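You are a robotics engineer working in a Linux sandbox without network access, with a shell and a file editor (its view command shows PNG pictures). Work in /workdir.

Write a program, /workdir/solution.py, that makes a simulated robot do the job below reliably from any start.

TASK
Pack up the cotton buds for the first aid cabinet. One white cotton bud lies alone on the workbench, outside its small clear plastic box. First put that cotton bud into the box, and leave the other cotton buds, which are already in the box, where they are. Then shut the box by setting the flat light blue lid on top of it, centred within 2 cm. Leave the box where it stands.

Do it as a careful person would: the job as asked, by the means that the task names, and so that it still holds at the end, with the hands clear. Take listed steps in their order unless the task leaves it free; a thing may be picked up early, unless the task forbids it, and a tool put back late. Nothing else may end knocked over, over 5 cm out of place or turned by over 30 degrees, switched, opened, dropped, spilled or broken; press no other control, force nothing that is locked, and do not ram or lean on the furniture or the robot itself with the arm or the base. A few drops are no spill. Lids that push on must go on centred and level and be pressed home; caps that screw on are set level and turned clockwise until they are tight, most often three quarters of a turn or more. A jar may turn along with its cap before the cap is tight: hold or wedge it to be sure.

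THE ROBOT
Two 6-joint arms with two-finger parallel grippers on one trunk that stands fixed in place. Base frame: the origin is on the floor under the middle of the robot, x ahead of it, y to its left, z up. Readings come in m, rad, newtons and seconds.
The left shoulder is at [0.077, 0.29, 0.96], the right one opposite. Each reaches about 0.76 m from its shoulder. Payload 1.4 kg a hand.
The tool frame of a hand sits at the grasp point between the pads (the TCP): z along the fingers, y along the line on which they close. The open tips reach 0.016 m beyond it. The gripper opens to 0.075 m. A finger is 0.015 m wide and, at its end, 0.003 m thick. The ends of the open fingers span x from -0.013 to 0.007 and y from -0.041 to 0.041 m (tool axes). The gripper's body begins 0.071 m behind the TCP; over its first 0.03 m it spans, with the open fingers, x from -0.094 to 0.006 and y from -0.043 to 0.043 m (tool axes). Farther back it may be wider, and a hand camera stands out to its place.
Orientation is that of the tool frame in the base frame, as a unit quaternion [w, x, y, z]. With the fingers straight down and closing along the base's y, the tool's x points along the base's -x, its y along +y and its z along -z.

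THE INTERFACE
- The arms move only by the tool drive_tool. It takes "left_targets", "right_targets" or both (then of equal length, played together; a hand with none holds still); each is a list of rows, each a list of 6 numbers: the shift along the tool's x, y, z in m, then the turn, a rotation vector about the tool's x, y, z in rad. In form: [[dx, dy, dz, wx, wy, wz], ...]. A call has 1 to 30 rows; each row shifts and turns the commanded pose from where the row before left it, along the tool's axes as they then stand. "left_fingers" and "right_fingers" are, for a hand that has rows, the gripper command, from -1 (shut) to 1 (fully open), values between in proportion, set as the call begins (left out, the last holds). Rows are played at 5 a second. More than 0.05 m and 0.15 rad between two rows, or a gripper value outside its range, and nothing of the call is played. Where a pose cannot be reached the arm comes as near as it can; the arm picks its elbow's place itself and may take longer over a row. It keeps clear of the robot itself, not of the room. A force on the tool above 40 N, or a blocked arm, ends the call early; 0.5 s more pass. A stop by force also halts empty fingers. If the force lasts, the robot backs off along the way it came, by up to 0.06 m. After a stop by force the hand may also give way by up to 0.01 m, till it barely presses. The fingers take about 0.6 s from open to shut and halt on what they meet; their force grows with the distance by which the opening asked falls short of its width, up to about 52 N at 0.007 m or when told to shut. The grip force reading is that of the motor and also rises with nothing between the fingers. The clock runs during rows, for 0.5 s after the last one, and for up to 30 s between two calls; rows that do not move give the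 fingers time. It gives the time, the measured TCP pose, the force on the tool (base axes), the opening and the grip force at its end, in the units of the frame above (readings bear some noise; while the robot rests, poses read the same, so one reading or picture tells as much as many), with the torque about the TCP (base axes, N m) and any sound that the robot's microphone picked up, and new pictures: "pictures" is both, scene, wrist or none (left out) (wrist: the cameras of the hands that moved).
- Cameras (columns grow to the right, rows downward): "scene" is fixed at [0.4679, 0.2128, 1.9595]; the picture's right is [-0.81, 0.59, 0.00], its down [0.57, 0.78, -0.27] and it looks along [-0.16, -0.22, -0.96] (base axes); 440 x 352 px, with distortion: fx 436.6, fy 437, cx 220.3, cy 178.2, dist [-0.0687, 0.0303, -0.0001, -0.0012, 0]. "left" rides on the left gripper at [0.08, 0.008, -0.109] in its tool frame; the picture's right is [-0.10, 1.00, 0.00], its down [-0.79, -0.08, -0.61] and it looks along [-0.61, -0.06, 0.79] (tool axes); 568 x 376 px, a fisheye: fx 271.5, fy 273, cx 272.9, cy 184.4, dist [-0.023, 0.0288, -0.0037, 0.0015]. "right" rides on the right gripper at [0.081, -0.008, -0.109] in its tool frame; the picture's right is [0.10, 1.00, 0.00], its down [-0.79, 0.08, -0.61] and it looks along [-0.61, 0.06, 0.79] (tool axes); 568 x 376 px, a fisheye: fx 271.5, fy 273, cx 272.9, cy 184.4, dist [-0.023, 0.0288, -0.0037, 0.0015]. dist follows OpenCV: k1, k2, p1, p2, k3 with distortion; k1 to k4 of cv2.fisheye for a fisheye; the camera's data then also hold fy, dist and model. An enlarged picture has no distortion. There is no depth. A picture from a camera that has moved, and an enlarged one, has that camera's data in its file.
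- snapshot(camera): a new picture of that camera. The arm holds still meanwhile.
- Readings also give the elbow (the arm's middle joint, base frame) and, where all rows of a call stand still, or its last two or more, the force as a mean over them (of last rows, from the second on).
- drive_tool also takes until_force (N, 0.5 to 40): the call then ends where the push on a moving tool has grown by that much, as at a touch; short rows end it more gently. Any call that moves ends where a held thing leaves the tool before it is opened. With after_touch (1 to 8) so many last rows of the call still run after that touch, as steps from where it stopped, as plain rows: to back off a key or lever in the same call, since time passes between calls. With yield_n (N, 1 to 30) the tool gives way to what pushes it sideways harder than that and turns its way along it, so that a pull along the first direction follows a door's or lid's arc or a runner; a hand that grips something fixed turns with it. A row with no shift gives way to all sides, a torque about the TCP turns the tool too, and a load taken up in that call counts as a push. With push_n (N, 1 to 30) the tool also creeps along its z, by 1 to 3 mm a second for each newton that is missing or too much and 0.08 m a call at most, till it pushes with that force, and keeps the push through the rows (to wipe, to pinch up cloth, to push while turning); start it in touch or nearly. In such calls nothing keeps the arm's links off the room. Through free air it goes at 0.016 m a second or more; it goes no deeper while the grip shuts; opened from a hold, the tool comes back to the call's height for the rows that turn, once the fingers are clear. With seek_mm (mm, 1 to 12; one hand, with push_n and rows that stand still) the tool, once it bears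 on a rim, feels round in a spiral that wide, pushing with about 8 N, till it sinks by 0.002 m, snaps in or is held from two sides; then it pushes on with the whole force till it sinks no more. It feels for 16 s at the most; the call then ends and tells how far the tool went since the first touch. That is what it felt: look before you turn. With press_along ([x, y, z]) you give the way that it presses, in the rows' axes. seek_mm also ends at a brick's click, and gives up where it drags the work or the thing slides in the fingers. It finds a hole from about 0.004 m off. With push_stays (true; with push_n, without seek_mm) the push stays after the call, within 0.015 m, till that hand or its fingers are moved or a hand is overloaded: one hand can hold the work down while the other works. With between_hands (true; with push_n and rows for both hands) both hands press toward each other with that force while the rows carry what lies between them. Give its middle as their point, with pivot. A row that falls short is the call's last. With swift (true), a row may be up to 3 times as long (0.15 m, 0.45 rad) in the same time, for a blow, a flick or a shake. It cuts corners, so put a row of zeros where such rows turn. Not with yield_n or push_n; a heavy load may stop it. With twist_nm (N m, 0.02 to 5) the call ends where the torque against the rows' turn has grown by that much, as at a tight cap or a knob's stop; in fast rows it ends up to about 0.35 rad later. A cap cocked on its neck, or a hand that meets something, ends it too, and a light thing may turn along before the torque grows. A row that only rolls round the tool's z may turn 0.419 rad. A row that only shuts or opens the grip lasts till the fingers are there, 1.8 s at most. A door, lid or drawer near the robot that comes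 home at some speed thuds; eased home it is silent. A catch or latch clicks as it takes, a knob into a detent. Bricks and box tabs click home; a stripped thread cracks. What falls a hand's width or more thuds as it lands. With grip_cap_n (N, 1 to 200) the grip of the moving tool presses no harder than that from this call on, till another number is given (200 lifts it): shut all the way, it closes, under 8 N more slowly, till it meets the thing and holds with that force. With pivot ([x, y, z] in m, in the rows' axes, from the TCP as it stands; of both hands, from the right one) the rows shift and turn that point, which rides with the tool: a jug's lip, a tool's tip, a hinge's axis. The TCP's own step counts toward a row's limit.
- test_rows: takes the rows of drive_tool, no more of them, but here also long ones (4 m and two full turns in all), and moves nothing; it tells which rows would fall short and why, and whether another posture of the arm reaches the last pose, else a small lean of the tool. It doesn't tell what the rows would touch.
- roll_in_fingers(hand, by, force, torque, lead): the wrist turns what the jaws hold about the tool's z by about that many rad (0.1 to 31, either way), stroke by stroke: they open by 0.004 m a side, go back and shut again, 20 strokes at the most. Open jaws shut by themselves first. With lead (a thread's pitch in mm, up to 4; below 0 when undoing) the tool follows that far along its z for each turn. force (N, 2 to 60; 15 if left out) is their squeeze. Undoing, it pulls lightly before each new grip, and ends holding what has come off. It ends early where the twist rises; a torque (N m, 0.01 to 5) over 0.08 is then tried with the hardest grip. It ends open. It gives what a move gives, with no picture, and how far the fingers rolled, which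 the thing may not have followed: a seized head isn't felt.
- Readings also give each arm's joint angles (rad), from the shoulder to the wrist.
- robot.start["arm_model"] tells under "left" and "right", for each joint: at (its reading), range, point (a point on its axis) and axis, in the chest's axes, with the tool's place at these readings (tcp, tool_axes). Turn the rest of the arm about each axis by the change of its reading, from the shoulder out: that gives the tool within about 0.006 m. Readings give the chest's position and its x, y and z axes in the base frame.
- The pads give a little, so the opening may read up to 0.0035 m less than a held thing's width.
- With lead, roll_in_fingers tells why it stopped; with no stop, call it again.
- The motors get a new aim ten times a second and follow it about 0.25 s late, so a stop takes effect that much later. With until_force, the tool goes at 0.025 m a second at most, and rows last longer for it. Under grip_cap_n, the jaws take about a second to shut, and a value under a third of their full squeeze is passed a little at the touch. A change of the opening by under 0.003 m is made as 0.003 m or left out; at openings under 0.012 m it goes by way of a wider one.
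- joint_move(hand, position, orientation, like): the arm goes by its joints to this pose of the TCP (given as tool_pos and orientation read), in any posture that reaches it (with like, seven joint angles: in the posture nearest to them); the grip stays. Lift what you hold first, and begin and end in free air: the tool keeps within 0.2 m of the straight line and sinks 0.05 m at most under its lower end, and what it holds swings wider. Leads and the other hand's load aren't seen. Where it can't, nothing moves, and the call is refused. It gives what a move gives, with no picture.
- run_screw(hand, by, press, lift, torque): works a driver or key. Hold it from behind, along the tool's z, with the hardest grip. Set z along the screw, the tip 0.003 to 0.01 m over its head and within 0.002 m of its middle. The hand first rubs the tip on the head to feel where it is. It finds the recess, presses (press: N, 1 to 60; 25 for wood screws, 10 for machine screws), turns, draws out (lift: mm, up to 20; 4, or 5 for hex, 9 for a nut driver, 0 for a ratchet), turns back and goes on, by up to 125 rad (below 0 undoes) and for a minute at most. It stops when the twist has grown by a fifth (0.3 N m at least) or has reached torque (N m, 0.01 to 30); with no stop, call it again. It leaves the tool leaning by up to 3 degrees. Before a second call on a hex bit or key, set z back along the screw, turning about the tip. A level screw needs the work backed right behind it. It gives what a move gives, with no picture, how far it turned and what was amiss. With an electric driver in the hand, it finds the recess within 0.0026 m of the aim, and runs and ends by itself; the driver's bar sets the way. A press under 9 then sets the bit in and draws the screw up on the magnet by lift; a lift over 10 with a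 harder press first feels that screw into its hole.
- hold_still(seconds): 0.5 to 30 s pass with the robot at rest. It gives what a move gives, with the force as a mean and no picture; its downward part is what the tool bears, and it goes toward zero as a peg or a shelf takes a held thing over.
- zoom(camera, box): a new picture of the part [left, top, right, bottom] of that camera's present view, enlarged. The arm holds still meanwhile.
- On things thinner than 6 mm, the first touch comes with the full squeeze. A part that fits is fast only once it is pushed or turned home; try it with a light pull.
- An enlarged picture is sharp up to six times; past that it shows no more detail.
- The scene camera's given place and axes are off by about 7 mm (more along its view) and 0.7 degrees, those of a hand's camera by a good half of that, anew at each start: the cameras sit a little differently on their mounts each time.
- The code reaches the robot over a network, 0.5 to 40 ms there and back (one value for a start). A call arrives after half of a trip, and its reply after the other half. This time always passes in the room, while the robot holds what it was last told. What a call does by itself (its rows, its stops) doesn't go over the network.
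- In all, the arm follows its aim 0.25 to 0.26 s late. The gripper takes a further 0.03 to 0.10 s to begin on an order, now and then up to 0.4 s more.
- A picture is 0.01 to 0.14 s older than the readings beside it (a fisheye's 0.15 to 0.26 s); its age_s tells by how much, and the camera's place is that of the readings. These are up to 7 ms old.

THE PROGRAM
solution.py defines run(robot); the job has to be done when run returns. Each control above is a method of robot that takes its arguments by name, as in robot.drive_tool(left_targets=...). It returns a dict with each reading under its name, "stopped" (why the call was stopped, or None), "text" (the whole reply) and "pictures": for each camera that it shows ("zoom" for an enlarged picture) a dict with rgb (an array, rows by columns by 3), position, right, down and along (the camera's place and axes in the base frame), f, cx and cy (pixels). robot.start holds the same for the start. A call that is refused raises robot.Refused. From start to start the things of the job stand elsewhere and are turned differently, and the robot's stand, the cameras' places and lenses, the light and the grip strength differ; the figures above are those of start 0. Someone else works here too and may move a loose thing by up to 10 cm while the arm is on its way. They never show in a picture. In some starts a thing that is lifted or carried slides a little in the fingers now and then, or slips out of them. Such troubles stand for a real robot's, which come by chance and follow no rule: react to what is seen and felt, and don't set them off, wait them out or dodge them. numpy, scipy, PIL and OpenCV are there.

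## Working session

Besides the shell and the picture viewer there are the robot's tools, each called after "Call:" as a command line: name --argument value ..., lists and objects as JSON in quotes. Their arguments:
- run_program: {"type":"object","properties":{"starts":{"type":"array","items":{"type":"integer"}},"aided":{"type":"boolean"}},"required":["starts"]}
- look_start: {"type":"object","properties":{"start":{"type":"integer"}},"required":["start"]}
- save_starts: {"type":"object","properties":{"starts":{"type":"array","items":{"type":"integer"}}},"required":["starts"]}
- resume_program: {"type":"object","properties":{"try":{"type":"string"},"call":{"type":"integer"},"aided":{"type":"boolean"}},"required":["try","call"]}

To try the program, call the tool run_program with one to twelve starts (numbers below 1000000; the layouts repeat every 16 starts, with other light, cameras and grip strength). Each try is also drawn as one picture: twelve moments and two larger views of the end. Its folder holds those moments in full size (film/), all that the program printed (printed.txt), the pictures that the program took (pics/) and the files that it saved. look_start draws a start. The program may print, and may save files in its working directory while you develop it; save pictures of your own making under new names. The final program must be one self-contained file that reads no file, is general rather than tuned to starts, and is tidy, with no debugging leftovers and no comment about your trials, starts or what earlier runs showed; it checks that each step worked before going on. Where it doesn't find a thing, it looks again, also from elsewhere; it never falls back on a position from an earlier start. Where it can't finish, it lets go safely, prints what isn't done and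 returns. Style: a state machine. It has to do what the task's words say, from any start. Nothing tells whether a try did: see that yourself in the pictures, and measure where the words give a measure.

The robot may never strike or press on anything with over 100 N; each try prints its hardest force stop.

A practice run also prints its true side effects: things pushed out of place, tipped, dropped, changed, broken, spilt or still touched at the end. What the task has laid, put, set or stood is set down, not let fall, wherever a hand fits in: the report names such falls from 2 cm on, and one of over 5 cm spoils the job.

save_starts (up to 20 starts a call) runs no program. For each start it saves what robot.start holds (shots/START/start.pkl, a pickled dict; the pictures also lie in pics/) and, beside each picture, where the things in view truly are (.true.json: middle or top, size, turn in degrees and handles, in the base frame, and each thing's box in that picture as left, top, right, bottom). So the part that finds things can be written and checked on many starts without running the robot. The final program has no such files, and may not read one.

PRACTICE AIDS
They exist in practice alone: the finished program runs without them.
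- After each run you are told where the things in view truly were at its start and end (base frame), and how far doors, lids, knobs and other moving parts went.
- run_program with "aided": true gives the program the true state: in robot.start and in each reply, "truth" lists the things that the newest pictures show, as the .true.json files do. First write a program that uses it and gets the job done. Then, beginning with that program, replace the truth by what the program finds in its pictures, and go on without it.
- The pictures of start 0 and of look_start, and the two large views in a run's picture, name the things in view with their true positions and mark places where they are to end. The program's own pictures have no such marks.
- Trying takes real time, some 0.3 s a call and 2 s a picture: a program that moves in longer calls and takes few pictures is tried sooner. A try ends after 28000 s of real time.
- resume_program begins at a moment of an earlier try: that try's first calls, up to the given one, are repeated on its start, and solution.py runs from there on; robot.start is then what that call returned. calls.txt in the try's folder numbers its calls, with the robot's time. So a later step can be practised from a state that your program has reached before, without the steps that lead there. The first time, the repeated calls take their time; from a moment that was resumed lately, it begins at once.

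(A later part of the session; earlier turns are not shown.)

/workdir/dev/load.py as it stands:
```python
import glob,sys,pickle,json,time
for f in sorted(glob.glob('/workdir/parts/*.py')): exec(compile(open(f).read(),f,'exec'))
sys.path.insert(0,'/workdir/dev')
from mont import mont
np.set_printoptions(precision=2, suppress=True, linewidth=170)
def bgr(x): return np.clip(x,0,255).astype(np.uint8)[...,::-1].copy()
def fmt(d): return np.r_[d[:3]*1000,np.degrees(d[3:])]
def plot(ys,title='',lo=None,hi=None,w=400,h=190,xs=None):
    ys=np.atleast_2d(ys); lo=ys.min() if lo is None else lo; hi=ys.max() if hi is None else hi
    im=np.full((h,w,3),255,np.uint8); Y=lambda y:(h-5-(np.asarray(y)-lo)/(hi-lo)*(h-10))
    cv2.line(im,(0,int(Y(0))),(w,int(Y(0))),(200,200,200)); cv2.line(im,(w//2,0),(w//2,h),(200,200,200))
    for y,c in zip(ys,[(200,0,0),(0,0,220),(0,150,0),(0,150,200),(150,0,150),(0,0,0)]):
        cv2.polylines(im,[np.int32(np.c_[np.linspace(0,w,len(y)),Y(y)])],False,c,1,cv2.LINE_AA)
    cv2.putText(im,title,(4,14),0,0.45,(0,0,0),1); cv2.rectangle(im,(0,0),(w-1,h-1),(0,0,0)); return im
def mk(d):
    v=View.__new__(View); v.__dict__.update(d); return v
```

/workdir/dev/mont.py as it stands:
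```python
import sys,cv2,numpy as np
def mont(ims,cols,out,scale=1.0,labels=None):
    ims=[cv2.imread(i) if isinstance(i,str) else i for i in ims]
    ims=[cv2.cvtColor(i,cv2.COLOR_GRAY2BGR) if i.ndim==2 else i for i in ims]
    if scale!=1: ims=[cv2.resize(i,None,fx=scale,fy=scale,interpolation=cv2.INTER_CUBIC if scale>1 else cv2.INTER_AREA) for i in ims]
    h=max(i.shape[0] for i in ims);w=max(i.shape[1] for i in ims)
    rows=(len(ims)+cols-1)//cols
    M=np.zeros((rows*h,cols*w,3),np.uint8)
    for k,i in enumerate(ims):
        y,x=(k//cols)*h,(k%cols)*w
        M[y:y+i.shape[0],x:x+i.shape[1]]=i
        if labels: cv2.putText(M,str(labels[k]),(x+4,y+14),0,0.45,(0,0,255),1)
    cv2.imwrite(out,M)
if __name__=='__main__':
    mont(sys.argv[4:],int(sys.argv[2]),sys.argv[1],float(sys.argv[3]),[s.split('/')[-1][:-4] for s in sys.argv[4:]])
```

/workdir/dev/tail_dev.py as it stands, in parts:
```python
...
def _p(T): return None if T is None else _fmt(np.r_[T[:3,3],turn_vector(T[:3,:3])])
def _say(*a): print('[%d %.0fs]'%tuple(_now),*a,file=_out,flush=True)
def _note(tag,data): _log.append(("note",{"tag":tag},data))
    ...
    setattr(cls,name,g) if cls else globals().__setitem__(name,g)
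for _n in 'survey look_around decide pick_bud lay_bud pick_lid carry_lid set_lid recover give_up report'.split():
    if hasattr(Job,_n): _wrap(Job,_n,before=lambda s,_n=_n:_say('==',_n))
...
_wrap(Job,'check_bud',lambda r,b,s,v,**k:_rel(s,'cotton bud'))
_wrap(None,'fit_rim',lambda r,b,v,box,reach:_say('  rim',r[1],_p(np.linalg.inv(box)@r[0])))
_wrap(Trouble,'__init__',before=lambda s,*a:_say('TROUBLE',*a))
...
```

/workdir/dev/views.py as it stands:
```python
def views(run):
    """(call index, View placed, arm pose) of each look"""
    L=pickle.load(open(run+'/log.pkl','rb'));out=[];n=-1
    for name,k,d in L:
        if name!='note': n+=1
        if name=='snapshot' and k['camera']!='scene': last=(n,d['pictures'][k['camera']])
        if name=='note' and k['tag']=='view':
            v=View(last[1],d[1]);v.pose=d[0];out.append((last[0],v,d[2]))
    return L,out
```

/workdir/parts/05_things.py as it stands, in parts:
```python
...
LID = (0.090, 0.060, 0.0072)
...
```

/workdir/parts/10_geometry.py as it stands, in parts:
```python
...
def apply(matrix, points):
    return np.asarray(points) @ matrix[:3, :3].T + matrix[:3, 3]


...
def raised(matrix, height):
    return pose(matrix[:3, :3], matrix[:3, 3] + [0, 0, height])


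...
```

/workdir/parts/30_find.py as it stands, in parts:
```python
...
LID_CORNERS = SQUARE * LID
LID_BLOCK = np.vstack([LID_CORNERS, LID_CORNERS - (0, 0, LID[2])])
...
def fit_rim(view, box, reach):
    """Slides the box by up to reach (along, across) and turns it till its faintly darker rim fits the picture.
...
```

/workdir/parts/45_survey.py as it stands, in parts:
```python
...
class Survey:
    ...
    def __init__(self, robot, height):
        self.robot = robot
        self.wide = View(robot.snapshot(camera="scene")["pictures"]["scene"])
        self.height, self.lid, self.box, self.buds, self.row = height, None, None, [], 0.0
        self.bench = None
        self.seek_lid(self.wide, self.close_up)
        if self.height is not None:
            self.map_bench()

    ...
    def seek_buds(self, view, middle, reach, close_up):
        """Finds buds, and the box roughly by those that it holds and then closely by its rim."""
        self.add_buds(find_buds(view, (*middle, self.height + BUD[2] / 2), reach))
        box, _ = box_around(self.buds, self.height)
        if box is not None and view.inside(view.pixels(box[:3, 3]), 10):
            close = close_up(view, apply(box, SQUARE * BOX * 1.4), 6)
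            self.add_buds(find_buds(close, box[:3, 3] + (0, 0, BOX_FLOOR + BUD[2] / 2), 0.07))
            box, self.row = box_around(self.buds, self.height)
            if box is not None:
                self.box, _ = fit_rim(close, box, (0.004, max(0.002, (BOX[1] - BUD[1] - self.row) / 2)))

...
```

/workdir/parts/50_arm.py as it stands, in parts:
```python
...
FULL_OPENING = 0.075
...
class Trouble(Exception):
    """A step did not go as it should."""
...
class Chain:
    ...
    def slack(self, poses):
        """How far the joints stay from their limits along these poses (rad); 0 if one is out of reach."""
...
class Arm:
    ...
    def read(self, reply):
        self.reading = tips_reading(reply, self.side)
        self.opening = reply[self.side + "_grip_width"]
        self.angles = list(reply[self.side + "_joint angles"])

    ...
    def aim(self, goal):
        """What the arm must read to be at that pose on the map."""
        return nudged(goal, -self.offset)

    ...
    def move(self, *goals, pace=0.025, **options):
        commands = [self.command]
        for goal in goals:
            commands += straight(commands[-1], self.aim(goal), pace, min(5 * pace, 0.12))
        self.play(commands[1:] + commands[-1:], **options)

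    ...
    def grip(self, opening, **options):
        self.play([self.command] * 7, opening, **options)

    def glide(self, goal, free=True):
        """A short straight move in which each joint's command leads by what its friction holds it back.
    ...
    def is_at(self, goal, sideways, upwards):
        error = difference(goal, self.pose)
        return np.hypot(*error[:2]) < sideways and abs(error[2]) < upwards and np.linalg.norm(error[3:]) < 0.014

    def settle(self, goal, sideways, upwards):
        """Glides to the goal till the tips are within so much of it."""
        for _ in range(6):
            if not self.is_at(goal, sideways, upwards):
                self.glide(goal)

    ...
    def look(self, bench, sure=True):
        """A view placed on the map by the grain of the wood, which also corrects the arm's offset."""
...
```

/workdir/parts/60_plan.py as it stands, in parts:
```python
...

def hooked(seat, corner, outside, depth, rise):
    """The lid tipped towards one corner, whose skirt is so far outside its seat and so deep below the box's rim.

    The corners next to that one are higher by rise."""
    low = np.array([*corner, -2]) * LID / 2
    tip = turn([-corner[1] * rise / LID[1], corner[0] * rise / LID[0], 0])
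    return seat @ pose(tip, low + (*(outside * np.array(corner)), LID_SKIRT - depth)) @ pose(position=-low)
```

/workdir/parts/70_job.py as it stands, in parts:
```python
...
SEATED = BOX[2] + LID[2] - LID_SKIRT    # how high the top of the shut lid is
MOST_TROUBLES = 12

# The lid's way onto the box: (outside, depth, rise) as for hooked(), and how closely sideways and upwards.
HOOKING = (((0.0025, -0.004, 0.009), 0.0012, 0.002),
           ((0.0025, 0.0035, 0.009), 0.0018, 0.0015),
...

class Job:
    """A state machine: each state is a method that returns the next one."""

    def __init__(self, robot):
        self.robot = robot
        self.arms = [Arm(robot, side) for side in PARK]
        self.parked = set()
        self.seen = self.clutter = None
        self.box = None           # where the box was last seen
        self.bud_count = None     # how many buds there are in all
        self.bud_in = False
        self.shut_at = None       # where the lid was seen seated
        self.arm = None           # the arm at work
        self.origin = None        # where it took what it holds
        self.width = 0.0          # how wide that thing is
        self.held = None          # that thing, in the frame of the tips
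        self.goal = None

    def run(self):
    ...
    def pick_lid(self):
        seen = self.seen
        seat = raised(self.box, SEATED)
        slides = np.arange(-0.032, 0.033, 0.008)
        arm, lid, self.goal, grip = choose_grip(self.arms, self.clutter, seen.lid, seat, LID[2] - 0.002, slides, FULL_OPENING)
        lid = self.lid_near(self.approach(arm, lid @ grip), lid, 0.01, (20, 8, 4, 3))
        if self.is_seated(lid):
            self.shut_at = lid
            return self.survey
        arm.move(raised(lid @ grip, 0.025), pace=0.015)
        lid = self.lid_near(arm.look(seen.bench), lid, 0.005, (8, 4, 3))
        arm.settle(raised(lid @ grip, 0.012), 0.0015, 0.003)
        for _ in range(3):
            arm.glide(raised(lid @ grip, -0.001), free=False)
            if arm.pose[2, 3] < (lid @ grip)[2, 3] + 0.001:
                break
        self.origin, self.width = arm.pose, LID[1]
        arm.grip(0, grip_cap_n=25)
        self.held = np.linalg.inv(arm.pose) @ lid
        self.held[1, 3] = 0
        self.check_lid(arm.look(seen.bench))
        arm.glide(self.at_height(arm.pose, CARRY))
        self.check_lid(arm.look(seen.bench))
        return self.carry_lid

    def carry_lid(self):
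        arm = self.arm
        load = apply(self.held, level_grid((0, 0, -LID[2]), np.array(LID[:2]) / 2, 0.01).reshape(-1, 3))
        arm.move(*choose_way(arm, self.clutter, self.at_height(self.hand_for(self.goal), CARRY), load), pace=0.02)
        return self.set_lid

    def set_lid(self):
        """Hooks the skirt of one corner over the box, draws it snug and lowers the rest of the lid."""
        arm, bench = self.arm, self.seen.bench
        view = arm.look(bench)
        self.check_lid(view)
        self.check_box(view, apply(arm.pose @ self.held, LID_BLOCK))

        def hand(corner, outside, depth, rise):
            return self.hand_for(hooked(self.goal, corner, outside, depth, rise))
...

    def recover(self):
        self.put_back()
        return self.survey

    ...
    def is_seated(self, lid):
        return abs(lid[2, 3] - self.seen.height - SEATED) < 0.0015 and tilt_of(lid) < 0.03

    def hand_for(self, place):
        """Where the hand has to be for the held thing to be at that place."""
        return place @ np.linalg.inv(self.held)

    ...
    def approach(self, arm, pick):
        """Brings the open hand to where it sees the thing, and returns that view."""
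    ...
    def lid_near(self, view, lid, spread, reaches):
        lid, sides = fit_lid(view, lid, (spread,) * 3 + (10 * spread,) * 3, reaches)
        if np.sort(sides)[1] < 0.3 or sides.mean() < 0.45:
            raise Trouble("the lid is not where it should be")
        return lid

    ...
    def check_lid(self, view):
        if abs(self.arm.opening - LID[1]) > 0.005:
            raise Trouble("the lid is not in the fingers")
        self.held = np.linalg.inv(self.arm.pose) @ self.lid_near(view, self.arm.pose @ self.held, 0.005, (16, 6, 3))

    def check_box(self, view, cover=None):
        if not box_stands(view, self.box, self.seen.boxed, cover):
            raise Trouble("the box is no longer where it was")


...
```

```bash
cd /workdir; cat runs/013_start0/out.txt | grep -v "lid-goal\|  lid \[" | sed -n '5,200p' | cut -c1-150
```

```text
[15 6s] == pick_bud
[15 6s]   grip left yaw -61 -> -91 lean 25 slide 0 cpu 0.2
[15 6s]   way [0. 0. 0. 0. 0. 0.]
[19 13s]   tips True [ 0.28 -0.61  2.75  0.    0.    0.  ]
[21 14s]   look 0.77 off [-10.04  -3.48  -9.64   1.22   0.    -2.87] d [-10.04  -3.48  -9.64   1.22   0.    -2.87] z 73.5 w 0.0751
[21 14s]   white 0.89 2535 [ 1.35  0.01 -0.28]
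[24 19s]   look 0.79 off [-10.33  -3.44 -10.06   1.27   0.06  -2.95] d [-0.29  0.05 -0.42  0.05  0.06 -0.08] z 28.0 w 0.0244
[24 19s]   white 0.94 2535 [-0.52  0.04  0.34]
[25 21s]   glide [  3.2   -2.79 -14.74  -0.42  -0.18   0.56] err [-1.37  0.87 -3.26  0.35  0.41 -0.19]
[26 22s]   glide [ 1.37 -0.87  3.26 -0.35 -0.41  0.19] err [ 0.1   1.2  -1.96  0.11  0.16  0.14]
[27 24s]   glide [ -0.1   -1.2  -13.04  -0.11  -0.16  -0.14] err [ 0.49  0.75  3.74 -0.08 -0.14  0.12]
[29 24s]   look 0.76 off [-10.57  -4.49 -10.43   1.35   0.13  -3.08] d [-0.23 -1.05 -0.37  0.08  0.07 -0.13] z 1.7 w 0.0244
[29 24s]   white 0.95 960 [-0.98  0.2  -0.03]
[31 30s]   glide [ 0.    0.   38.53  0.    0.    0.  ] err [-0.7   0.6  -0.33  0.    0.    0.  ]
[33 31s]   look 0.78 off [-10.51  -4.23 -10.26   1.34   0.02  -2.99] d [ 0.06  0.26  0.18 -0.01 -0.11  0.09] z 39.7 w 0.0014
[33 31s]   white 0.98 960 [-2.34 -0.15  0.25]
[33 31s] == lay_bud
[33 31s]   way [0. 0. 0. 0. 0. 0.]
[36 35s]   look 0.81 off [-10.93  -4.14 -12.99   1.39  -0.36  -2.94] d [-0.41  0.09 -2.73  0.06 -0.39  0.05] z 40.9 w 0.0014
[36 35s]   white 0.90 5915 [-1.08  0.14 -0.07]
[37 37s]   glide [ -3.01  -2.14 -11.92  -0.02   0.91  -0.73] err [ 0.57  0.84  2.01  0.07 -0.08 -0.02]
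[38 39s]   glide [-0.57 -0.84 -2.01 -0.07  0.08  0.02] err [-1.    0.77  0.12  0.18  0.18  0.01]
[39 40s]   glide [ 1.   -0.77 -0.12 -0.18 -0.18 -0.01] err [ 0.8   0.66 -0.68  0.16  0.19  0.09]
[40 42s]   glide [-0.8  -0.66  0.68 -0.16 -0.19 -0.09] err [ 0.32  1.28 -2.19  0.23  0.11  0.11]
[41 43s]   glide [-0.32 -1.28  2.19 -0.23 -0.11 -0.11] err [-0.64  0.96 -2.38  0.16  0.32 -0.1 ]
[42 44s]   glide [ 0.64 -0.96  2.38 -0.16 -0.32  0.1 ] err [ 1.59  0.01 -0.78 -0.03 -0.13  0.08]
[44 45s]   look 0.83 off [-12.61  -4.66 -13.42   1.37  -0.37  -2.95] d [-1.68 -0.52 -0.44 -0.02 -0.01 -0.01] z 27.5 w 0.0014
[44 45s]   white 0.67 960 [ 0.43 -1.32  0.48]
[44 45s]   REL bud me [-3.72 -0.24 28.48] true [-3. -1. 28.] bias [-0.72  0.76  0.48] tilt 1 box [0.43, -0.12, 0.791] -90.0 0
[45 47s]   glide [  0.11   0.28 -12.18  -0.05   0.08   0.03] err [ 0.86 -1.1   1.58 -0.39 -0.31  0.02]
[46 48s]   glide [-0.86  1.1  -1.58  0.39  0.31 -0.02] err [-0.74 -0.06 -0.32  0.13  0.03  0.11]
[48 49s]   look 0.85 off [-12.31  -4.5  -13.6    1.4   -0.49  -3.13] d [ 0.29  0.16 -0.18  0.03 -0.11 -0.18] z 14.9 w 0.0014
[48 49s]   white 0.77 960 [ 0.44 -0.09 -0.99]
[48 49s]   REL bud me [-4.06  0.14 15.91] true [-4.  0. 16.] bias [-0.06  0.14 -0.09] tilt 1 box [0.43, -0.12, 0.791] -90.0 0
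[49 51s]   glide [ 0.45 -0.1  -6.6  -0.15  0.09  0.07] err [-0.81 -0.37  2.3  -0.09  0.14 -0.2 ]
[50 52s]   glide [ 0.81  0.37 -2.3   0.09 -0.14  0.2 ] err [ 1.48 -0.72  0.8   0.07 -0.16 -0.05]
[51 54s]   glide [-1.48  0.72 -0.8  -0.07  0.16  0.05] err [ 0.99 -0.84  1.5   0.    0.14  0.21]
[53 54s]   look 0.84 off [-12.97  -5.15 -13.4    1.45  -0.57  -3.17] d [-0.66 -0.65  0.2   0.06 -0.08 -0.04] z 10.1 w 0.0014
[53 54s]   white 0.97 960 [ 0.18 -0.35 -0.74]
[53 54s]   REL bud me [-3.64 -1.73 11.11] true [-3. -2. 11.] bias [-0.64  0.27  0.11] tilt 1 box [0.43, -0.12, 0.791] -90.0 0
[54 57s] == survey
[55 59s]   way [0. 0. 0. 0. 0. 0.]
[68 64s]   rim True [ 0.4  -0.59  0.    0.    0.   -0.  ]
[68 64s]   h 0.7703973368425245 lid [454.92 -13.47 777.62   0.     0.    -0.53] box [ 415.04 -127.61  770.4     0.      0.     89.34] row 42.2 boxed [
[68 64s] == decide
[68 64s] == pick_lid
[68 64s]   grip left yaw -1 -> -91 lean 35 slide 0 cpu 0.2
[68 64s]   way [0. 0. 0. 0. 0. 0.]
[71 71s]   look 0.73 off [-14.45  -2.36 -11.51   1.84   0.88  -3.11] d [-1.48  2.79  1.89  0.39  1.44  0.06] z 86.9 w 0.0751
[74 74s]   look 0.73 off [-15.82  -4.79 -12.     1.96   0.85  -3.24] d [-1.38 -2.44 -0.49  0.12 -0.03 -0.13] z 32.6 w 0.0751
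[75 76s]   glide [  3.53   4.72 -18.53   0.56   0.17   0.33] err [-1.66  0.37 -0.78  0.1  -0.09 -0.12]
[76 78s]   glide [ 1.66 -0.37  0.78 -0.1   0.09  0.12] err [-1.17 -0.43  0.32  0.11 -0.05 -0.13]
[77 79s]   glide [  1.17   0.43 -13.32  -0.11   0.05   0.13] err [ 0.67 -1.22  0.85 -0.27 -0.55 -0.13]
[80 83s]   look 0.78 off [-15.01  -4.29 -12.15   2.08   1.08  -3.12] d [ 0.82  0.5  -0.16  0.12  0.23  0.12] z 1.6 w 0.0592
[81 86s]   glide [ 0.    0.   38.35  0.    0.    0.  ] err [ 2.14 -1.83  4.08 -0.49 -0.49 -0.03]
[83 86s]   look 0.75 off [-15.34  -4.26 -12.04   1.96   0.94  -3.15] d [-0.34  0.03  0.12 -0.12 -0.13 -0.04] z 44.1 w 0.0592
[83 86s] == carry_lid
[83 86s]   way [ 0. 50.  0.  0.  0.  0.]
[84 91s] == set_lid
[86 92s]   look 0.75 off [-11.5   -4.49 -13.31   1.34  -1.05  -2.51] d [ 3.84 -0.24 -1.27 -0.62 -2.    0.65] z 43.0 w 0.0592
[86 92s]   REL lid me [ 5.71  0.66 45.2 ] true [ 7.  0. 45.] bias [-1.29  0.66  0.2 ] tilt 2 box [0.43, -0.12, 0.791] -90.0 0
[86 92s]   white 0.83 3867 [ 0.91 -0.05  0.59]
[87 95s]   glide [-9.35  2.54 -6.46 -5.04 -6.22 -1.32] err [ 0.42  1.74 -0.18 -0.01  0.12  0.16]
[88 97s]   glide [-0.42 -1.74  0.18  0.01 -0.12 -0.16] err [-2.1   1.01 -1.1   0.25  0.16  0.08]
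[89 98s]   glide [ 2.1  -1.01  1.1  -0.25 -0.16 -0.08] err [ 1.47 -0.06  1.03 -0.01 -0.09  0.06]
[90 99s]   glide [-1.47  0.06 -1.03  0.01  0.09 -0.06] err [ 0.59  1.71 -0.26 -0.12 -0.13  0.16]
[91 101s]   glide [-0.59 -1.71  0.26  0.12  0.13 -0.16] err [-1.15  2.11 -0.91  0.29  0.35  0.1 ]
[92 102s]   glide [ 1.15 -2.11  0.91 -0.29 -0.35 -0.1 ] err [ 1.31 -1.26  1.67 -0.36 -0.29 -0.06]
[94 103s]   look 0.69 off [-13.15  -6.15 -13.39   1.59  -1.27  -2.6 ] d [-1.65 -1.66 -0.09  0.25 -0.22 -0.1 ] z 38.0 w 0.0592
[94 103s]   REL lid me [-4.4   0.82 39.86] true [-3.  0. 40.] bias [-1.4   0.82 -0.14] tilt 10 box [0.43, -0.12, 0.791] -90.0 0
[95 104s]   glide [ 0.18  2.9  -1.43  0.15  0.1  -0.02] err [-1.66  0.47 -1.6   0.14  0.18  0.11]
[96 106s]   glide [ 1.66 -0.47  1.6  -0.14 -0.18 -0.11] err [0.77 1.09 0.59 0.21 0.1  0.15]
[97 107s]   glide [-0.77 -1.09 -0.59 -0.21 -0.1  -0.15] err [-1.37 -0.26  0.4   0.06  0.18 -0.15]
[98 109s]   glide [ 1.37  0.26 -0.4  -0.06 -0.18  0.15] err [ 0.27 -0.1   0.42 -0.11  0.09  0.04]
[100 109s]   look 0.70 off [-12.66  -6.01 -13.6    1.59  -1.12  -2.53] d [ 0.49  0.15 -0.21 -0.    0.15  0.07] z 36.7 w 0.0592
[100 109s]   REL lid me [-3.41  3.71 38.54] true [-2.  3. 39.] bias [-1.41  0.71 -0.46] tilt 10 box [0.43, -0.12, 0.791] -90.0 0
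[101 111s]   glide [-0.77  0.01 -7.6   0.12 -0.32 -0.12] err [ 1.81 -1.66  3.24 -0.31 -0.22  0.04]
[102 113s]   glide [-1.81  1.66 -3.24  0.31  0.22 -0.04] err [ 2.14 -1.68  2.45 -0.41 -0.32 -0.01]
[103 114s]   glide [-2.14  1.68 -2.45  0.41  0.32  0.01] err [ 0.29 -0.25  0.7   0.1  -0.13  0.13]
[105 115s]   look 0.77 off [-12.24  -5.72 -13.62   1.74  -1.13  -2.44] d [ 0.42  0.29 -0.02  0.15 -0.01  0.1 ] z 29.7 w 0.0592
[105 115s]   REL lid me [-3.39  4.01 31.54] true [-2.  4. 32.] bias [-1.39  0.01 -0.46] tilt 10 box [0.43, -0.12, 0.791] -90.0 0
[106 116s]   glide [ 2.65 -3.86 -1.1  -0.21 -0.06 -0.15] err [-0.91  0.98 -1.22  0.33  0.26  0.  ]
[107 118s]   glide [ 0.91 -0.98  1.22 -0.33 -0.26 -0.  ] err [-0.89  0.55 -2.21  0.23  0.16 -0.06]
[108 119s]   glide [ 0.89 -0.55  2.21 -0.23 -0.16  0.06] err [-0.34  0.35  0.3   0.22  0.   -0.  ]
[110 120s]   look 0.71 off [-11.86  -5.18 -13.55   1.75  -1.03  -2.46] d [ 0.38  0.54  0.07  0.01  0.1  -0.03] z 29.0 w 0.0592
[110 120s]   REL lid me [-0.82  0.86 30.81] true [-1.  2. 31.] bias [ 0.18 -1.14 -0.19] tilt 10 box [0.431, -0.121, 0.791] -91.0 0
[111 123s]   glide [  1.46  -1.83 -11.02   5.59   8.55   0.01] err [-0.35  0.57  1.81  0.09 -0.07 -0.02]
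[113 123s]   look 0.75 off [-12.6   -5.8  -13.88   1.27  -0.88  -2.69] d [-0.75 -0.62 -0.33 -0.48  0.15 -0.23] z 19.4 w 0.0592
[113 123s]   REL lid me [ 0.14 -1.95 21.56] true [ 0.  0. 22.] bias [ 0.14 -1.95 -0.44] tilt 0 box [0.431, -0.122, 0.791] -90.0 0
[117 128s]   look 0.72 off [-12.54  -5.37 -14.16   1.43  -0.8   -2.81] d [ 0.06  0.44 -0.27  0.17  0.08 -0.12] z 37.3 w 0.0751
```

```bash
cd /workdir; for s in 8 7 4; do echo "#### $s"; grep "==\|TROUBLE\|REL\|rim\|grip\|  h \|STOP\|SOUND" runs/013_start$s/out.txt | cut -c1-190; done
```

```text
#### 8
[0 0s] == survey
[15 5s]   rim True [-0.89 14.73  0.    0.    0.    0.34]
[15 5s] == look_around
[19 11s]   rim True [-0.6   0.49  0.    0.    0.   -0.  ]
[19 11s]   h 0.7739121418811342 lid [535.44  60.89 781.11  -0.    -0.    -0.33] box [ 429.21 -112.49  773.91    0.      0.     89.65] row 42.4 boxed [20.7, 14.6, 8.5, -3.4, -9.5, -15.6, -21.
[19 11s] == decide
[19 11s] == pick_bud
[19 11s]   grip left yaw -60 -> -90 lean 30 slide 0 cpu 0.2
[39 38s] == lay_bud
[45 45s]   REL bud me [-2.86  0.09 31.18] true [-3.  1. 32.] bias [ 0.14 -0.91 -0.82] tilt 1 box [0.43, -0.12, 0.791] -90.0 0
[49 49s]   REL bud me [-3.71  0.75 14.12] true [-3.  1. 14.] bias [-0.71 -0.25  0.12] tilt 1 box [0.43, -0.12, 0.791] -90.0 0
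[55 56s]   REL bud me [-2.3  -0.07 10.23] true [-2.  1. 10.] bias [-0.3  -1.07  0.23] tilt 1 box [0.43, -0.12, 0.791] -90.0 0
[56 58s] == survey
[70 65s]   rim True [-0.89 14.74  0.    0.    0.    0.34]
[70 65s] == look_around
[74 71s]   rim True [-1.01  2.11  0.    0.    0.    0.34]
[74 71s]   h 0.7739121418811342 lid [535.44  60.89 781.08  -0.    -0.    -0.34] box [ 427.6  -112.28  773.91    0.      0.     89.92] row 42.4 boxed [-4.7, -11.1, -17.2, -23.3, 19.1, 13.1, 2
[74 71s] == decide
[74 71s] == pick_lid
[74 71s]   grip left yaw -0 -> -90 lean 35 slide 0 cpu 0.3
[90 95s] == carry_lid
[91 99s] == set_lid
[93 100s]   REL lid me [ 5.36 -1.65 39.53] true [ 5.  2. 43.] bias [ 0.36 -3.65 -3.47] tilt 4 box [0.43, -0.12, 0.791] -90.0 0
[96 105s]   REL lid me [ 2.79  4.62 40.14] true [ 1.  5. 40.] bias [ 1.79 -0.38  0.14] tilt 12 box [0.43, -0.12, 0.791] -90.0 0
[99 108s]   REL lid me [ 5.67  4.74 37.33] true [ 4.  5. 37.] bias [ 1.67 -0.26  0.33] tilt 11 box [0.43, -0.12, 0.791] -90.0 0
[102 111s]   REL lid me [ 3.    3.28 37.84] true [ 1.  4. 38.] bias [ 2.   -0.72 -0.16] tilt 11 box [0.43, -0.12, 0.791] -90.0 0
[108 117s]   REL lid me [ 4.12  2.91 32.16] true [ 2.  4. 32.] bias [ 2.12 -1.09  0.16] tilt 10 box [0.43, -0.12, 0.791] -90.0 0
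[115 125s]   REL lid me [ 1.88 -0.36 29.3 ] true [ 3.  1. 29.] bias [-1.12 -1.36  0.3 ] tilt 10 box [0.427, -0.12, 0.791] -90.0 0
[118 129s]   REL lid me [ 0.72 -2.4  25.36] true [ 2.  0. 26.] bias [-1.28 -2.4  -0.64] tilt 0 box [0.427, -0.121, 0.791] -90.0 0
[121 131s]   REL lid me [ 1.12 -3.12 25.53] true [ 3. -1. 26.] bias [-1.88 -2.12 -0.47] tilt 0 box [0.427, -0.121, 0.791] -90.0 0
[124 134s]   REL lid me [ 1.18 -3.63 25.79] true [ 3. -1. 26.] bias [-1.82 -2.63 -0.21] tilt 0 box [0.427, -0.122, 0.791] -90.0 0
[124 134s] TROUBLE the lid does not go down over the box
[124 134s] == recover
[130 146s] == survey
[143 153s] == look_around
[147 158s]   rim True [-1.    0.54  0.    0.    0.   -0.34]
[147 158s]   h 0.7739121418811342 lid [536.3   63.95 781.17  -0.    -0.     0.18] box [ 426.12 -114.22  773.91    0.      0.     89.62] row 42.5 boxed [-3.1, -9.5, -15.7, -21.8, 20.7, 14.6, 
[147 158s] == decide
[147 158s] == pick_lid
[147 158s]   grip left yaw 0 -> -90 lean 35 slide 0 cpu 0.3
[164 184s] == carry_lid
[165 188s] == set_lid
[167 189s]   REL lid me [ 6.56 -0.84 42.57] true [ 7.  0. 43.] bias [-0.44 -0.84 -0.43] tilt 4 box [0.427, -0.122, 0.791] -90.0 0
[170 194s]   REL lid me [-4.97  3.72 36.63] true [-4.  5. 37.] bias [-0.97 -1.28 -0.37] tilt 10 box [0.427, -0.122, 0.791] -90.0 0
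[173 197s]   REL lid me [-5.21  4.94 32.71] true [-4.  5. 33.] bias [-1.21 -0.06 -0.29] tilt 10 box [0.427, -0.122, 0.791] -90.0 0
[179 204s]   REL lid me [-1.44 -0.61 29.12] true [-2.  1. 29.] bias [ 0.56 -1.61  0.12] tilt 10 box [0.428, -0.123, 0.791] -90.0 0
[182 207s]   REL lid me [ 3.42 -1.83 25.15] true [ 1.  1. 25.] bias [ 2.42 -2.83  0.15] tilt 1 box [0.43, -0.124, 0.791] -90.0 0
[185 210s]   REL lid me [ 2.65 -2.31 21.74] true [ 0.  0. 22.] bias [ 2.65 -2.31 -0.26] tilt 1 box [0.43, -0.124, 0.791] -90.0 0
#### 7
[0 0s] == survey
[15 6s]   rim True [ 0.2  -0.15  0.    0.    0.   -0.  ]
[15 6s]   h 0.7900517635058207 lid [463.35 -11.23 797.25  -0.     0.    -0.05] box [ 389.69 -130.84  790.05    0.      0.     89.81] row 42.3 boxed [21.3, 15.2, 9.2, -2.8, -8.9, -15.0, -21.0
[15 6s] == decide
[15 6s] == pick_bud
[15 6s]   grip left yaw -60 -> -90 lean 25 slide 0 cpu 0.2
[24 18s] TROUBLE the cotton bud is no longer where it was
[24 18s] == recover
[24 18s] == survey
[38 24s]   rim True [ 0.2  -0.14  0.    0.    0.   -0.  ]
[38 24s]   h 0.7900517635058207 lid [463.35 -11.23 797.27  -0.     0.    -0.05] box [ 389.69 -130.83  790.05    0.      0.     89.8 ] row 42.3 boxed [21.3, 15.2, 9.2, -2.8, -8.9, -15.0, -21.
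[38 24s] == decide
[38 24s] == pick_bud
[38 24s]   grip left yaw -90 -> -90 lean 25 slide 0 cpu 0.2
[55 47s] == lay_bud
[61 54s]   REL bud me [-5.95  0.77 29.03] true [-5. -1. 29.] bias [-0.95  1.77  0.03] tilt 0 box [0.38, -0.12, 0.791] -90.0 0
[65 58s]   REL bud me [-2.81  0.21 29.37] true [-2. -1. 29.] bias [-0.81  1.21  0.37] tilt 0 box [0.38, -0.12, 0.791] -90.0 0
[69 62s]   REL bud me [-2.87  0.34 16.55] true [-2. -1. 16.] bias [-0.87  1.34  0.55] tilt 0 box [0.38, -0.12, 0.791] -90.0 0
[73 66s]   REL bud me [-3.98 -0.07  8.5 ] true [-3. -1.  8.] bias [-0.98  0.93  0.5 ] tilt 1 box [0.38, -0.12, 0.791] -90.0 0
[74 69s] == survey
[88 76s]   rim True [ 0.2  -0.35  0.    0.    0.   -0.  ]
[88 76s]   h 0.7900517635058207 lid [463.35 -11.23 797.28  -0.     0.    -0.04] box [ 390.26 -131.1   790.05    0.      0.     89.86] row 42.3 boxed [21.5, 15.5, 4.0, -3.2, -8.8, -14.8, -20.
[88 76s] == decide
[88 76s] == pick_lid
[88 76s]   grip left yaw -0 -> -90 lean 30 slide -32 cpu 0.2
[102 97s] == carry_lid
[103 102s] == set_lid
[105 103s]   REL lid me [ 4.82  3.29 44.26] true [ 4.  3. 44.] bias [0.82 0.29 0.26] tilt 0 box [0.381, -0.12, 0.791] -90.0 0
[108 106s]   REL lid me [ 2.65  2.8  37.27] true [ 2.  2. 37.] bias [0.65 0.8  0.27] tilt 10 box [0.381, -0.12, 0.791] -90.0 0
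[113 111s]   REL lid me [ 4.42  4.17 37.23] true [ 3.  4. 37.] bias [1.42 0.17 0.23] tilt 10 box [0.381, -0.12, 0.791] -90.0 0
[118 116s]   REL lid me [ 4.88  3.23 29.1 ] true [ 4.  3. 29.] bias [0.88 0.23 0.1 ] tilt 10 box [0.381, -0.12, 0.791] -90.0 0
[122 120s]   REL lid me [ 1.55  1.88 29.77] true [ 0.  2. 30.] bias [ 1.55 -0.12 -0.23] tilt 10 box [0.381, -0.12, 0.791] -90.0 0
[125 122s]   REL lid me [-0.14 -0.37 29.53] true [ 0.  0. 30.] bias [-0.14 -0.37 -0.47] tilt 10 box [0.38, -0.121, 0.791] -90.0 0
[128 126s]   REL lid me [-1.12 -1.43 21.24] true [-1.  1. 21.] bias [-0.12 -2.43  0.24] tilt 0 box [0.38, -0.122, 0.791] -90.0 0
#### 4
[0 0s] == survey
[15 5s]   rim True [-0.2  -0.03  0.    0.    0.   -0.34]
[15 5s]   h 0.7693901165370743 lid [520.66  42.5  776.59  -0.    -0.    -1.2 ] box [433.26 -83.43 769.39   0.     0.    88.5 ] row 42.1 boxed [15.1, -15.0, -2.9, 21.1, 9.1, -9.0, -21.0] loos
[15 5s] == decide
[15 5s] == pick_bud
[15 5s]   grip left yaw -61 -> -92 lean 25 slide 0 cpu 0.2
[24 15s] TROUBLE the cotton bud is no longer where it was
[24 15s] == recover
[24 15s] == survey
[38 21s]   rim True [-0.   -0.03  0.    0.    0.   -0.34]
[38 21s]   h 0.7693901165370743 lid [520.73  42.52 776.42  -0.    -0.    -1.23] box [433.26 -83.31 769.39   0.     0.    88.51] row 42.1 boxed [15.1, -15.0, -2.9, 21.1, 9.1, -9.0, -21.0] loo
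[38 21s] == decide
[38 21s] == pick_bud
[38 21s]   grip left yaw -70 -> -91 lean 30 slide 0 cpu 0.2
[53 43s] == lay_bud
[64 56s]   REL bud me [-4.23  0.46 28.02] true [-4.  1. 27.] bias [-0.23 -0.54  1.02] tilt 0 box [0.43, -0.07, 0.791] -90.0 0
[67 59s]   REL bud me [-3.89  0.55 14.07] true [-3.  1. 13.] bias [-0.89 -0.45  1.07] tilt 1 box [0.43, -0.07, 0.791] -90.0 0
[70 61s]   REL bud me [-2.65  2.47 10.3 ] true [-2.  1.  9.] bias [-0.65  1.47  1.3 ] tilt 1 box [0.43, -0.07, 0.791] -90.0 0
[71 64s] == survey
[85 70s]   rim True [-0.2  -0.02  0.    0.    0.   -0.  ]
[85 70s]   h 0.7693901165370743 lid [520.76  42.51 776.37  -0.    -0.    -1.23] box [433.27 -83.26 769.39   0.     0.    88.81] row 42.2 boxed [15.1, -15.0, 21.1, -21.1, -9.0, -3.2, 3.7, 9.2
[85 70s] == decide
[85 70s] == pick_lid
[85 70s]   grip left yaw -1 -> -91 lean 35 slide -32 cpu 0.3
[101 94s] == carry_lid
[102 99s] == set_lid
[104 100s]   REL lid me [-3.11  3.91 39.45] true [-3.  4. 39.] bias [-0.11 -0.09  0.45] tilt 2 box [0.43, -0.07, 0.791] -90.0 0
[108 106s]   REL lid me [ 4.35  3.54 35.04] true [ 4.  3. 35.] bias [0.35 0.54 0.04] tilt 10 box [0.43, -0.07, 0.791] -90.0 0
[116 115s]   REL lid me [ 4.79  2.1  39.61] true [ 5.  2. 39.] bias [-0.21  0.1   0.61] tilt 10 box [0.43, -0.07, 0.791] -90.0 0
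[119 117s]   REL lid me [ 3.37  3.44 31.13] true [ 3.  3. 31.] bias [0.37 0.44 0.13] tilt 10 box [0.43, -0.07, 0.791] -90.0 0
[122 120s]   REL lid me [ 0.19  1.12 31.91] true [ 0.  1. 32.] bias [ 0.19  0.12 -0.09] tilt 10 box [0.43, -0.07, 0.791] -90.0 0
[125 123s]   REL lid me [-1.44 -1.85 23.37] true [ 0.  0. 23.] bias [-1.44 -1.85  0.37] tilt 1 box [0.429, -0.072, 0.791] -89.0 0
[128 126s]   REL lid me [-0.21 -2.6  20.97] true [ 0.  0. 21.] bias [-0.21 -2.6  -0.03] tilt 0 box [0.43, -0.072, 0.791] -90.0 0
```

```bash
cd /workdir; cat > /tmp/v.py <<'E'
exec(open('dev/load.py').read());exec(open('dev/views.py').read())
L,V=views('runs/013_start8')
calls=[l for l in L if l[0]!='note']
ims=[bgr(calls[i][2]['pictures']['zoom']['rgb']) for i in (15,19,74)]
mont(ims,3,'/tmp/m.png',1.1)
E
python /tmp/v.py; sed -n '1,16p' runs/013_start8/out.txt | cut -c1-200; sed -n '/^\[70 /,/^\[74 71s\] == pick/p' runs/013_start8/out.txt | cut -c1-250
```

```text
[0 0s] == survey
[6 5s]   lid [535.44  60.89 781.11  -0.    -0.    -0.33] d [ -1.56   0.89 -18.89  -0.    -0.    -0.33] [1. 1. 1. 1.]
[15 5s]   rim True [-0.89 14.73  0.    0.    0.    0.34]
[15 5s] == look_around
[18 11s]   look 0.65 off [-4.75  0.49 -7.9  -2.14  2.4   1.4 ] d [-4.75  0.49 -7.9  -2.14  2.4   1.4 ] z 134.3 w 0.0751
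[19 11s]   rim True [-0.6   0.49  0.    0.    0.   -0.  ]
[19 11s]   h 0.7739121418811342 lid [535.44  60.89 781.11  -0.    -0.    -0.33] box [ 429.21 -112.49  773.91    0.      0.     89.65] row 42.4 boxed [20.7, 14.6, 8.5, -3.4, -9.5, -15.6, -21.7] loose [
[19 11s] == decide
[19 11s] == pick_bud
[19 11s]   grip left yaw -60 -> -90 lean 30 slide 0 cpu 0.2
[21 18s]   way [0. 0. 0. 0. 0. 0.]
[25 21s]   tips True [-6.2   4.26  0.41  0.   -0.    0.  ]
[27 22s]   look 0.70 off [ 3.11 10.82 -8.39  1.8  -1.19 -3.27] d [ 3.11 10.82 -8.39  1.8  -1.19 -3.27] z 74.1 w 0.0751
[27 22s]   white 0.95 2535 [ 1.51 -0.18 -0.1 ]
[30 25s]   look 0.68 off [ 3.98 12.73 -8.7   2.06 -1.16 -3.16] d [ 0.87  1.91 -0.31  0.25  0.03  0.11] z 27.0 w 0.0235
[30 25s]   white 0.92 2535 [0.01 0.07 0.02]
[70 65s]   rim True [-0.89 14.74  0.    0.    0.    0.34]
[70 65s] == look_around
[73 71s]   look 0.66 off [-5.06 -0.12 -8.77 -2.03  2.42  1.39] d [-0.31 -0.61 -0.87  0.11  0.02 -0.  ] z 142.1 w 0.0751
[74 71s]   rim True [-1.01  2.11  0.    0.    0.    0.34]
[74 71s]   h 0.7739121418811342 lid [535.44  60.89 781.08  -0.    -0.    -0.34] box [ 427.6  -112.28  773.91    0.      0.     89.92] row 42.4 boxed [-4.7, -11.1, -17.2, -23.3, 19.1, 13.1, 2.2, 7.3] loose []
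[74 71s] == decide
[74 71s] == pick_lid
```

View /tmp/m.png

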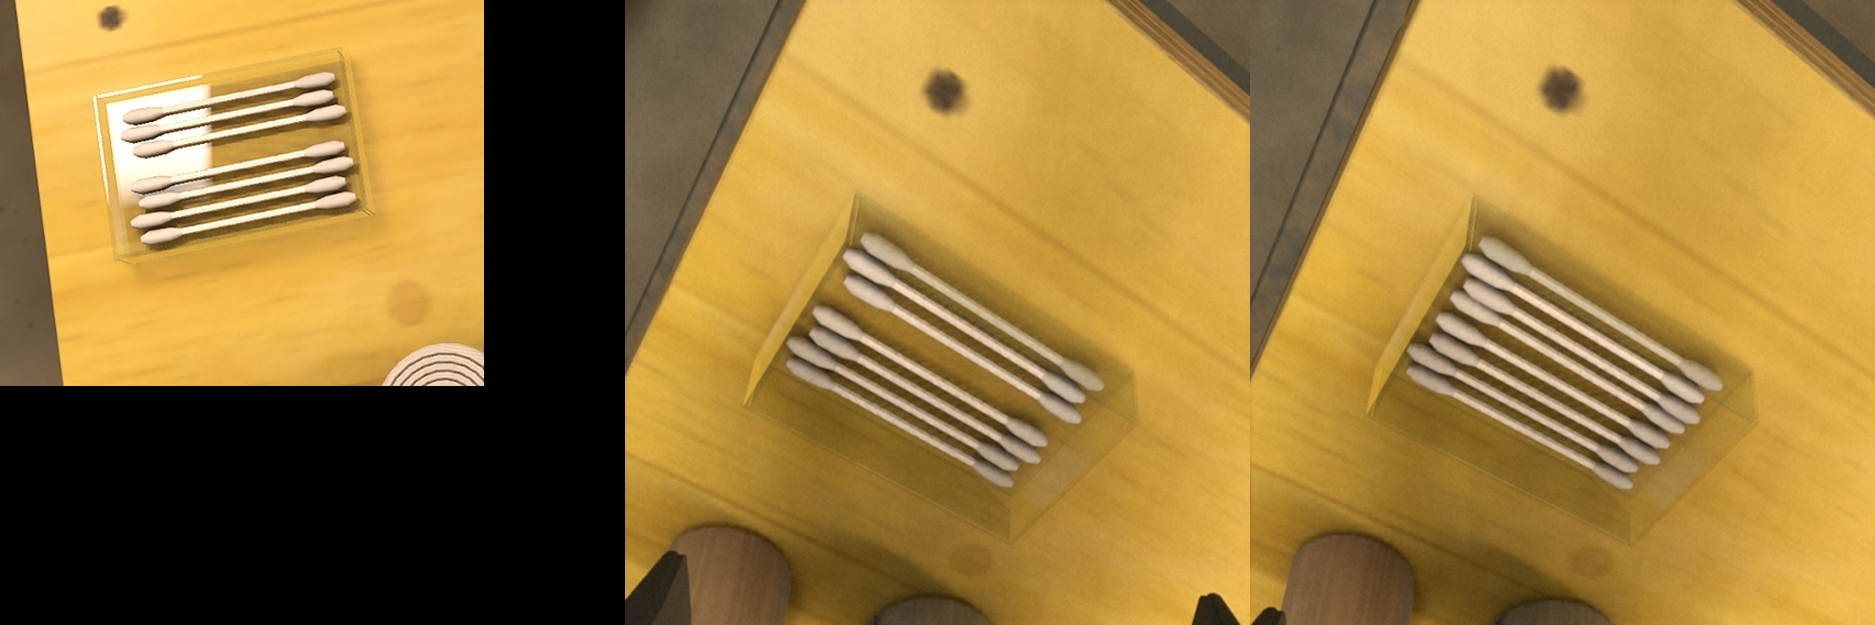

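```bash
cd /workdir; cat > dev/ed.py <<'E'
def sub(f,a,b,cnt=1):
    s=open(f).read(); assert a in s,(f,a); open(f,'w').write(s.replace(a,b,cnt))
def between(f,a,b,new):
    s=open(f).read(); i=s.index(a); j=s.index(b,i) if b else len(s); open(f,'w').write(s[:i]+new+s[j:])
J='parts/70_job.py';F='parts/30_find.py';A='parts/50_arm.py';S='parts/45_survey.py';P='parts/60_plan.py';T='dev/tail_dev.py';M='parts/20_map.py';C='parts/40_clutter.py';G='parts/10_geometry.py'
E
python - <<'E'
exec(open('dev/ed.py').read())
sub(S,'''            if box is not None:
                self.box, _ = fit_rim(''','''            if box is not None and not (self.rim_seen and np.linalg.norm((box - self.box)[:2, 3]) < 0.004):
                self.box, self.rim_seen = fit_rim(''')
sub(S,'self.bench = None','self.bench, self.rim_seen = None, False')
between(J,'\n# The lid\'s way onto','\n\nclass Job','RISE = 0.009                            # how much higher than its hooked corner the lid\'s next corners are held\n')
sub(J,"MOST_TROUBLES = 12\n","MOST_TROUBLES = 12\n")
sub(J,'''        return self.set_lid

    def set_lid''','''        return self.hook_lid

    def set_lid''')
between(J,'    def set_lid','    def recover','''    def hook_lid(self):
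        """Tips the lid and lowers the skirt of one corner outside the box."""
        arm, bench = self.arm, self.seen.bench
        view = arm.look(bench)
        self.check_lid(view)
        self.check_box(view, apply(arm.pose @ self.held, LID_BLOCK))

        def hand(corner, depth):
            return self.hand_for(hooked(self.goal, corner, 0.0025, depth, RISE))

        self.corner = max(((-1, -1), (-1, 1)), key=lambda corner: arm.chain.slack([arm.aim(hand(corner, 0))]))
        for depth, sideways, upwards in ((-0.005, 0.0015, 0.0025), (0.0035, 0.002, 0.0015)):
            for _ in range(4):
                arm.settle(hand(self.corner, depth), sideways, upwards)
                self.check_lid(arm.look(bench))
                if arm.is_at(hand(self.corner, depth), sideways + 0.0005, upwards + 0.0005):
                    break
        return self.shut_lid

    def shut_lid(self):
        """Draws the hooked corner snug and lowers the rest. The light box gives way, so the lid never goes back."""
        arm = self.arm
        farthest = np.full(2, -0.0008)

        def draw(depth, rise):
            arm.glide(self.hand_for(hooked(self.goal, self.corner, farthest - 0.0009, depth, rise)), free=False)
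            self.check_lid(arm.look(self.seen.bench))
            lid, low = np.linalg.inv(self.goal) @ arm.pose @ self.held, low_corner(self.corner)
            outside = (apply(lid, low) - low)[:2] * self.corner
            np.minimum(farthest, outside, out=farthest)
            return np.all(outside < farthest + 0.0006), apply(lid, LID_CORNERS)[:, 2].max()

        for _ in range(2):
            any(draw(0.004, RISE)[0] for _ in range(3))
            if any(draw(depth, 0)[1] < 0.0035 for depth in (0.006, 0.008)):
                return self.release_lid
        raise Trouble("the lid does not go down over the box")

    def release_lid(self):
        arm = self.arm
        lid = arm.pose @ self.held
        arm.grip(FULL_OPENING)
        self.origin = None
        arm.move(raised(arm.pose, 0.03), pace=0.01)
        lid = self.lid_near(arm.look(self.seen.bench), lid, 0.005, (12, 6, 3))
        if not self.is_seated(lid):
            raise Trouble("the lid does not sit right on the box")
        self.shut_at = lid
        return self.survey

''')
sub(J,"        self.goal = None\n","        self.goal = None          # where that thing is to go\n        self.corner = None        # the corner of the lid that goes onto the box first\n")
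sub(P,'def hooked(','''def low_corner(corner):
    """A corner of the skirt's lower edge, in the frame of the lid."""
    return np.array([*corner, -2]) * LID / 2


def hooked(''')
sub(P,"low = np.array([*corner, -2]) * LID / 2\n    tip","low = low_corner(corner)\n    tip")
sub(J,'''        lid = self.lid_near(self.approach(arm, lid @ grip), lid, 0.01, (20, 8, 4, 3))
''','''        lid = self.lid_near(self.approach(arm, lid @ grip), lid, 0.005, (12, 6, 3))
''')
sub(T,'set_lid recover','hook_lid shut_lid release_lid recover')
sub(T,"lambda r,b,v,box,reach:_say('  rim',r[1],_p(np.linalg.inv(box)@r[0]))","lambda r,b,v,box,reach:(_say('  rim',r[1],_p(np.linalg.inv(box)@r[0])[[0,1,5]],_p(r[0])[[0,1,5]]),_note('rim',(dict(v.__dict__),box,reach)))")
E
cat > dev/sum.py <<'E'
import sys,glob,re,os,pickle,numpy as np
for d in sorted(sum((glob.glob('/workdir/runs/%s_*'%a) for a in sys.argv[1:]),[]),key=os.path.getmtime):
    if not os.path.exists(d+'/out.txt'): print(d,'no log');continue
    L=open(d+'/out.txt').read().splitlines()
    st=[l.split('== ')[1] for l in L if '== ' in l]
    short={'survey':'S','decide':'','look_around':'LA','pick_bud':'pb','lay_bud':'lb','pick_lid':'pl','carry_lid':'c','hook_lid':'h','shut_lid':'sh','release_lid':'r','recover':'REC','report':'end'}
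    looks=[float(l.split('look ')[1][:4]) for l in L if '  look ' in l]
    sh=[np.array(l.rsplit('[',1)[1].rstrip(']').split(),float) for l in L if '  lid [' in l]
    wh=[float(l.split('white ')[1][:4]) for l in L if '  white ' in l and ' 960 ' not in l and ' 2535 ' not in l]
    print(os.path.basename(d),L[-1].split(']')[0][1:],' '.join(filter(None,(short.get(s,s) for s in st))),'| look>=%.2f'%min(looks or [0]),'lidmin %.2f'%min([s.min() for s in sh] or [0]),'box',wh)
    print('    ',' | '.join(re.sub(r'\s+',' ',l.split('] ',1)[1]).replace(' cpu',';').split(';')[0].strip() for l in L if '  grip' in l or '  rim' in l))
    for l in L:
        if 'TROUBLE' in l or 'STOPPED' in l or 'SOUND' in l: print('    ',l[:200])
    rel=[l for l in L if 'REL lid' in l];i=[k for k,l in enumerate(L) if '== shut_lid' in l]
    if i: print('     draws',[re.sub(r'\s+',' ',l.split('true ')[1].split(' bias')[0]) for l in L[i[-1]:] if 'REL lid' in l] or sum('  glide' in l for l in L[i[-1]:]))
E
dev/build.sh dev/tail_dev.py
```

```text
(no output)
```

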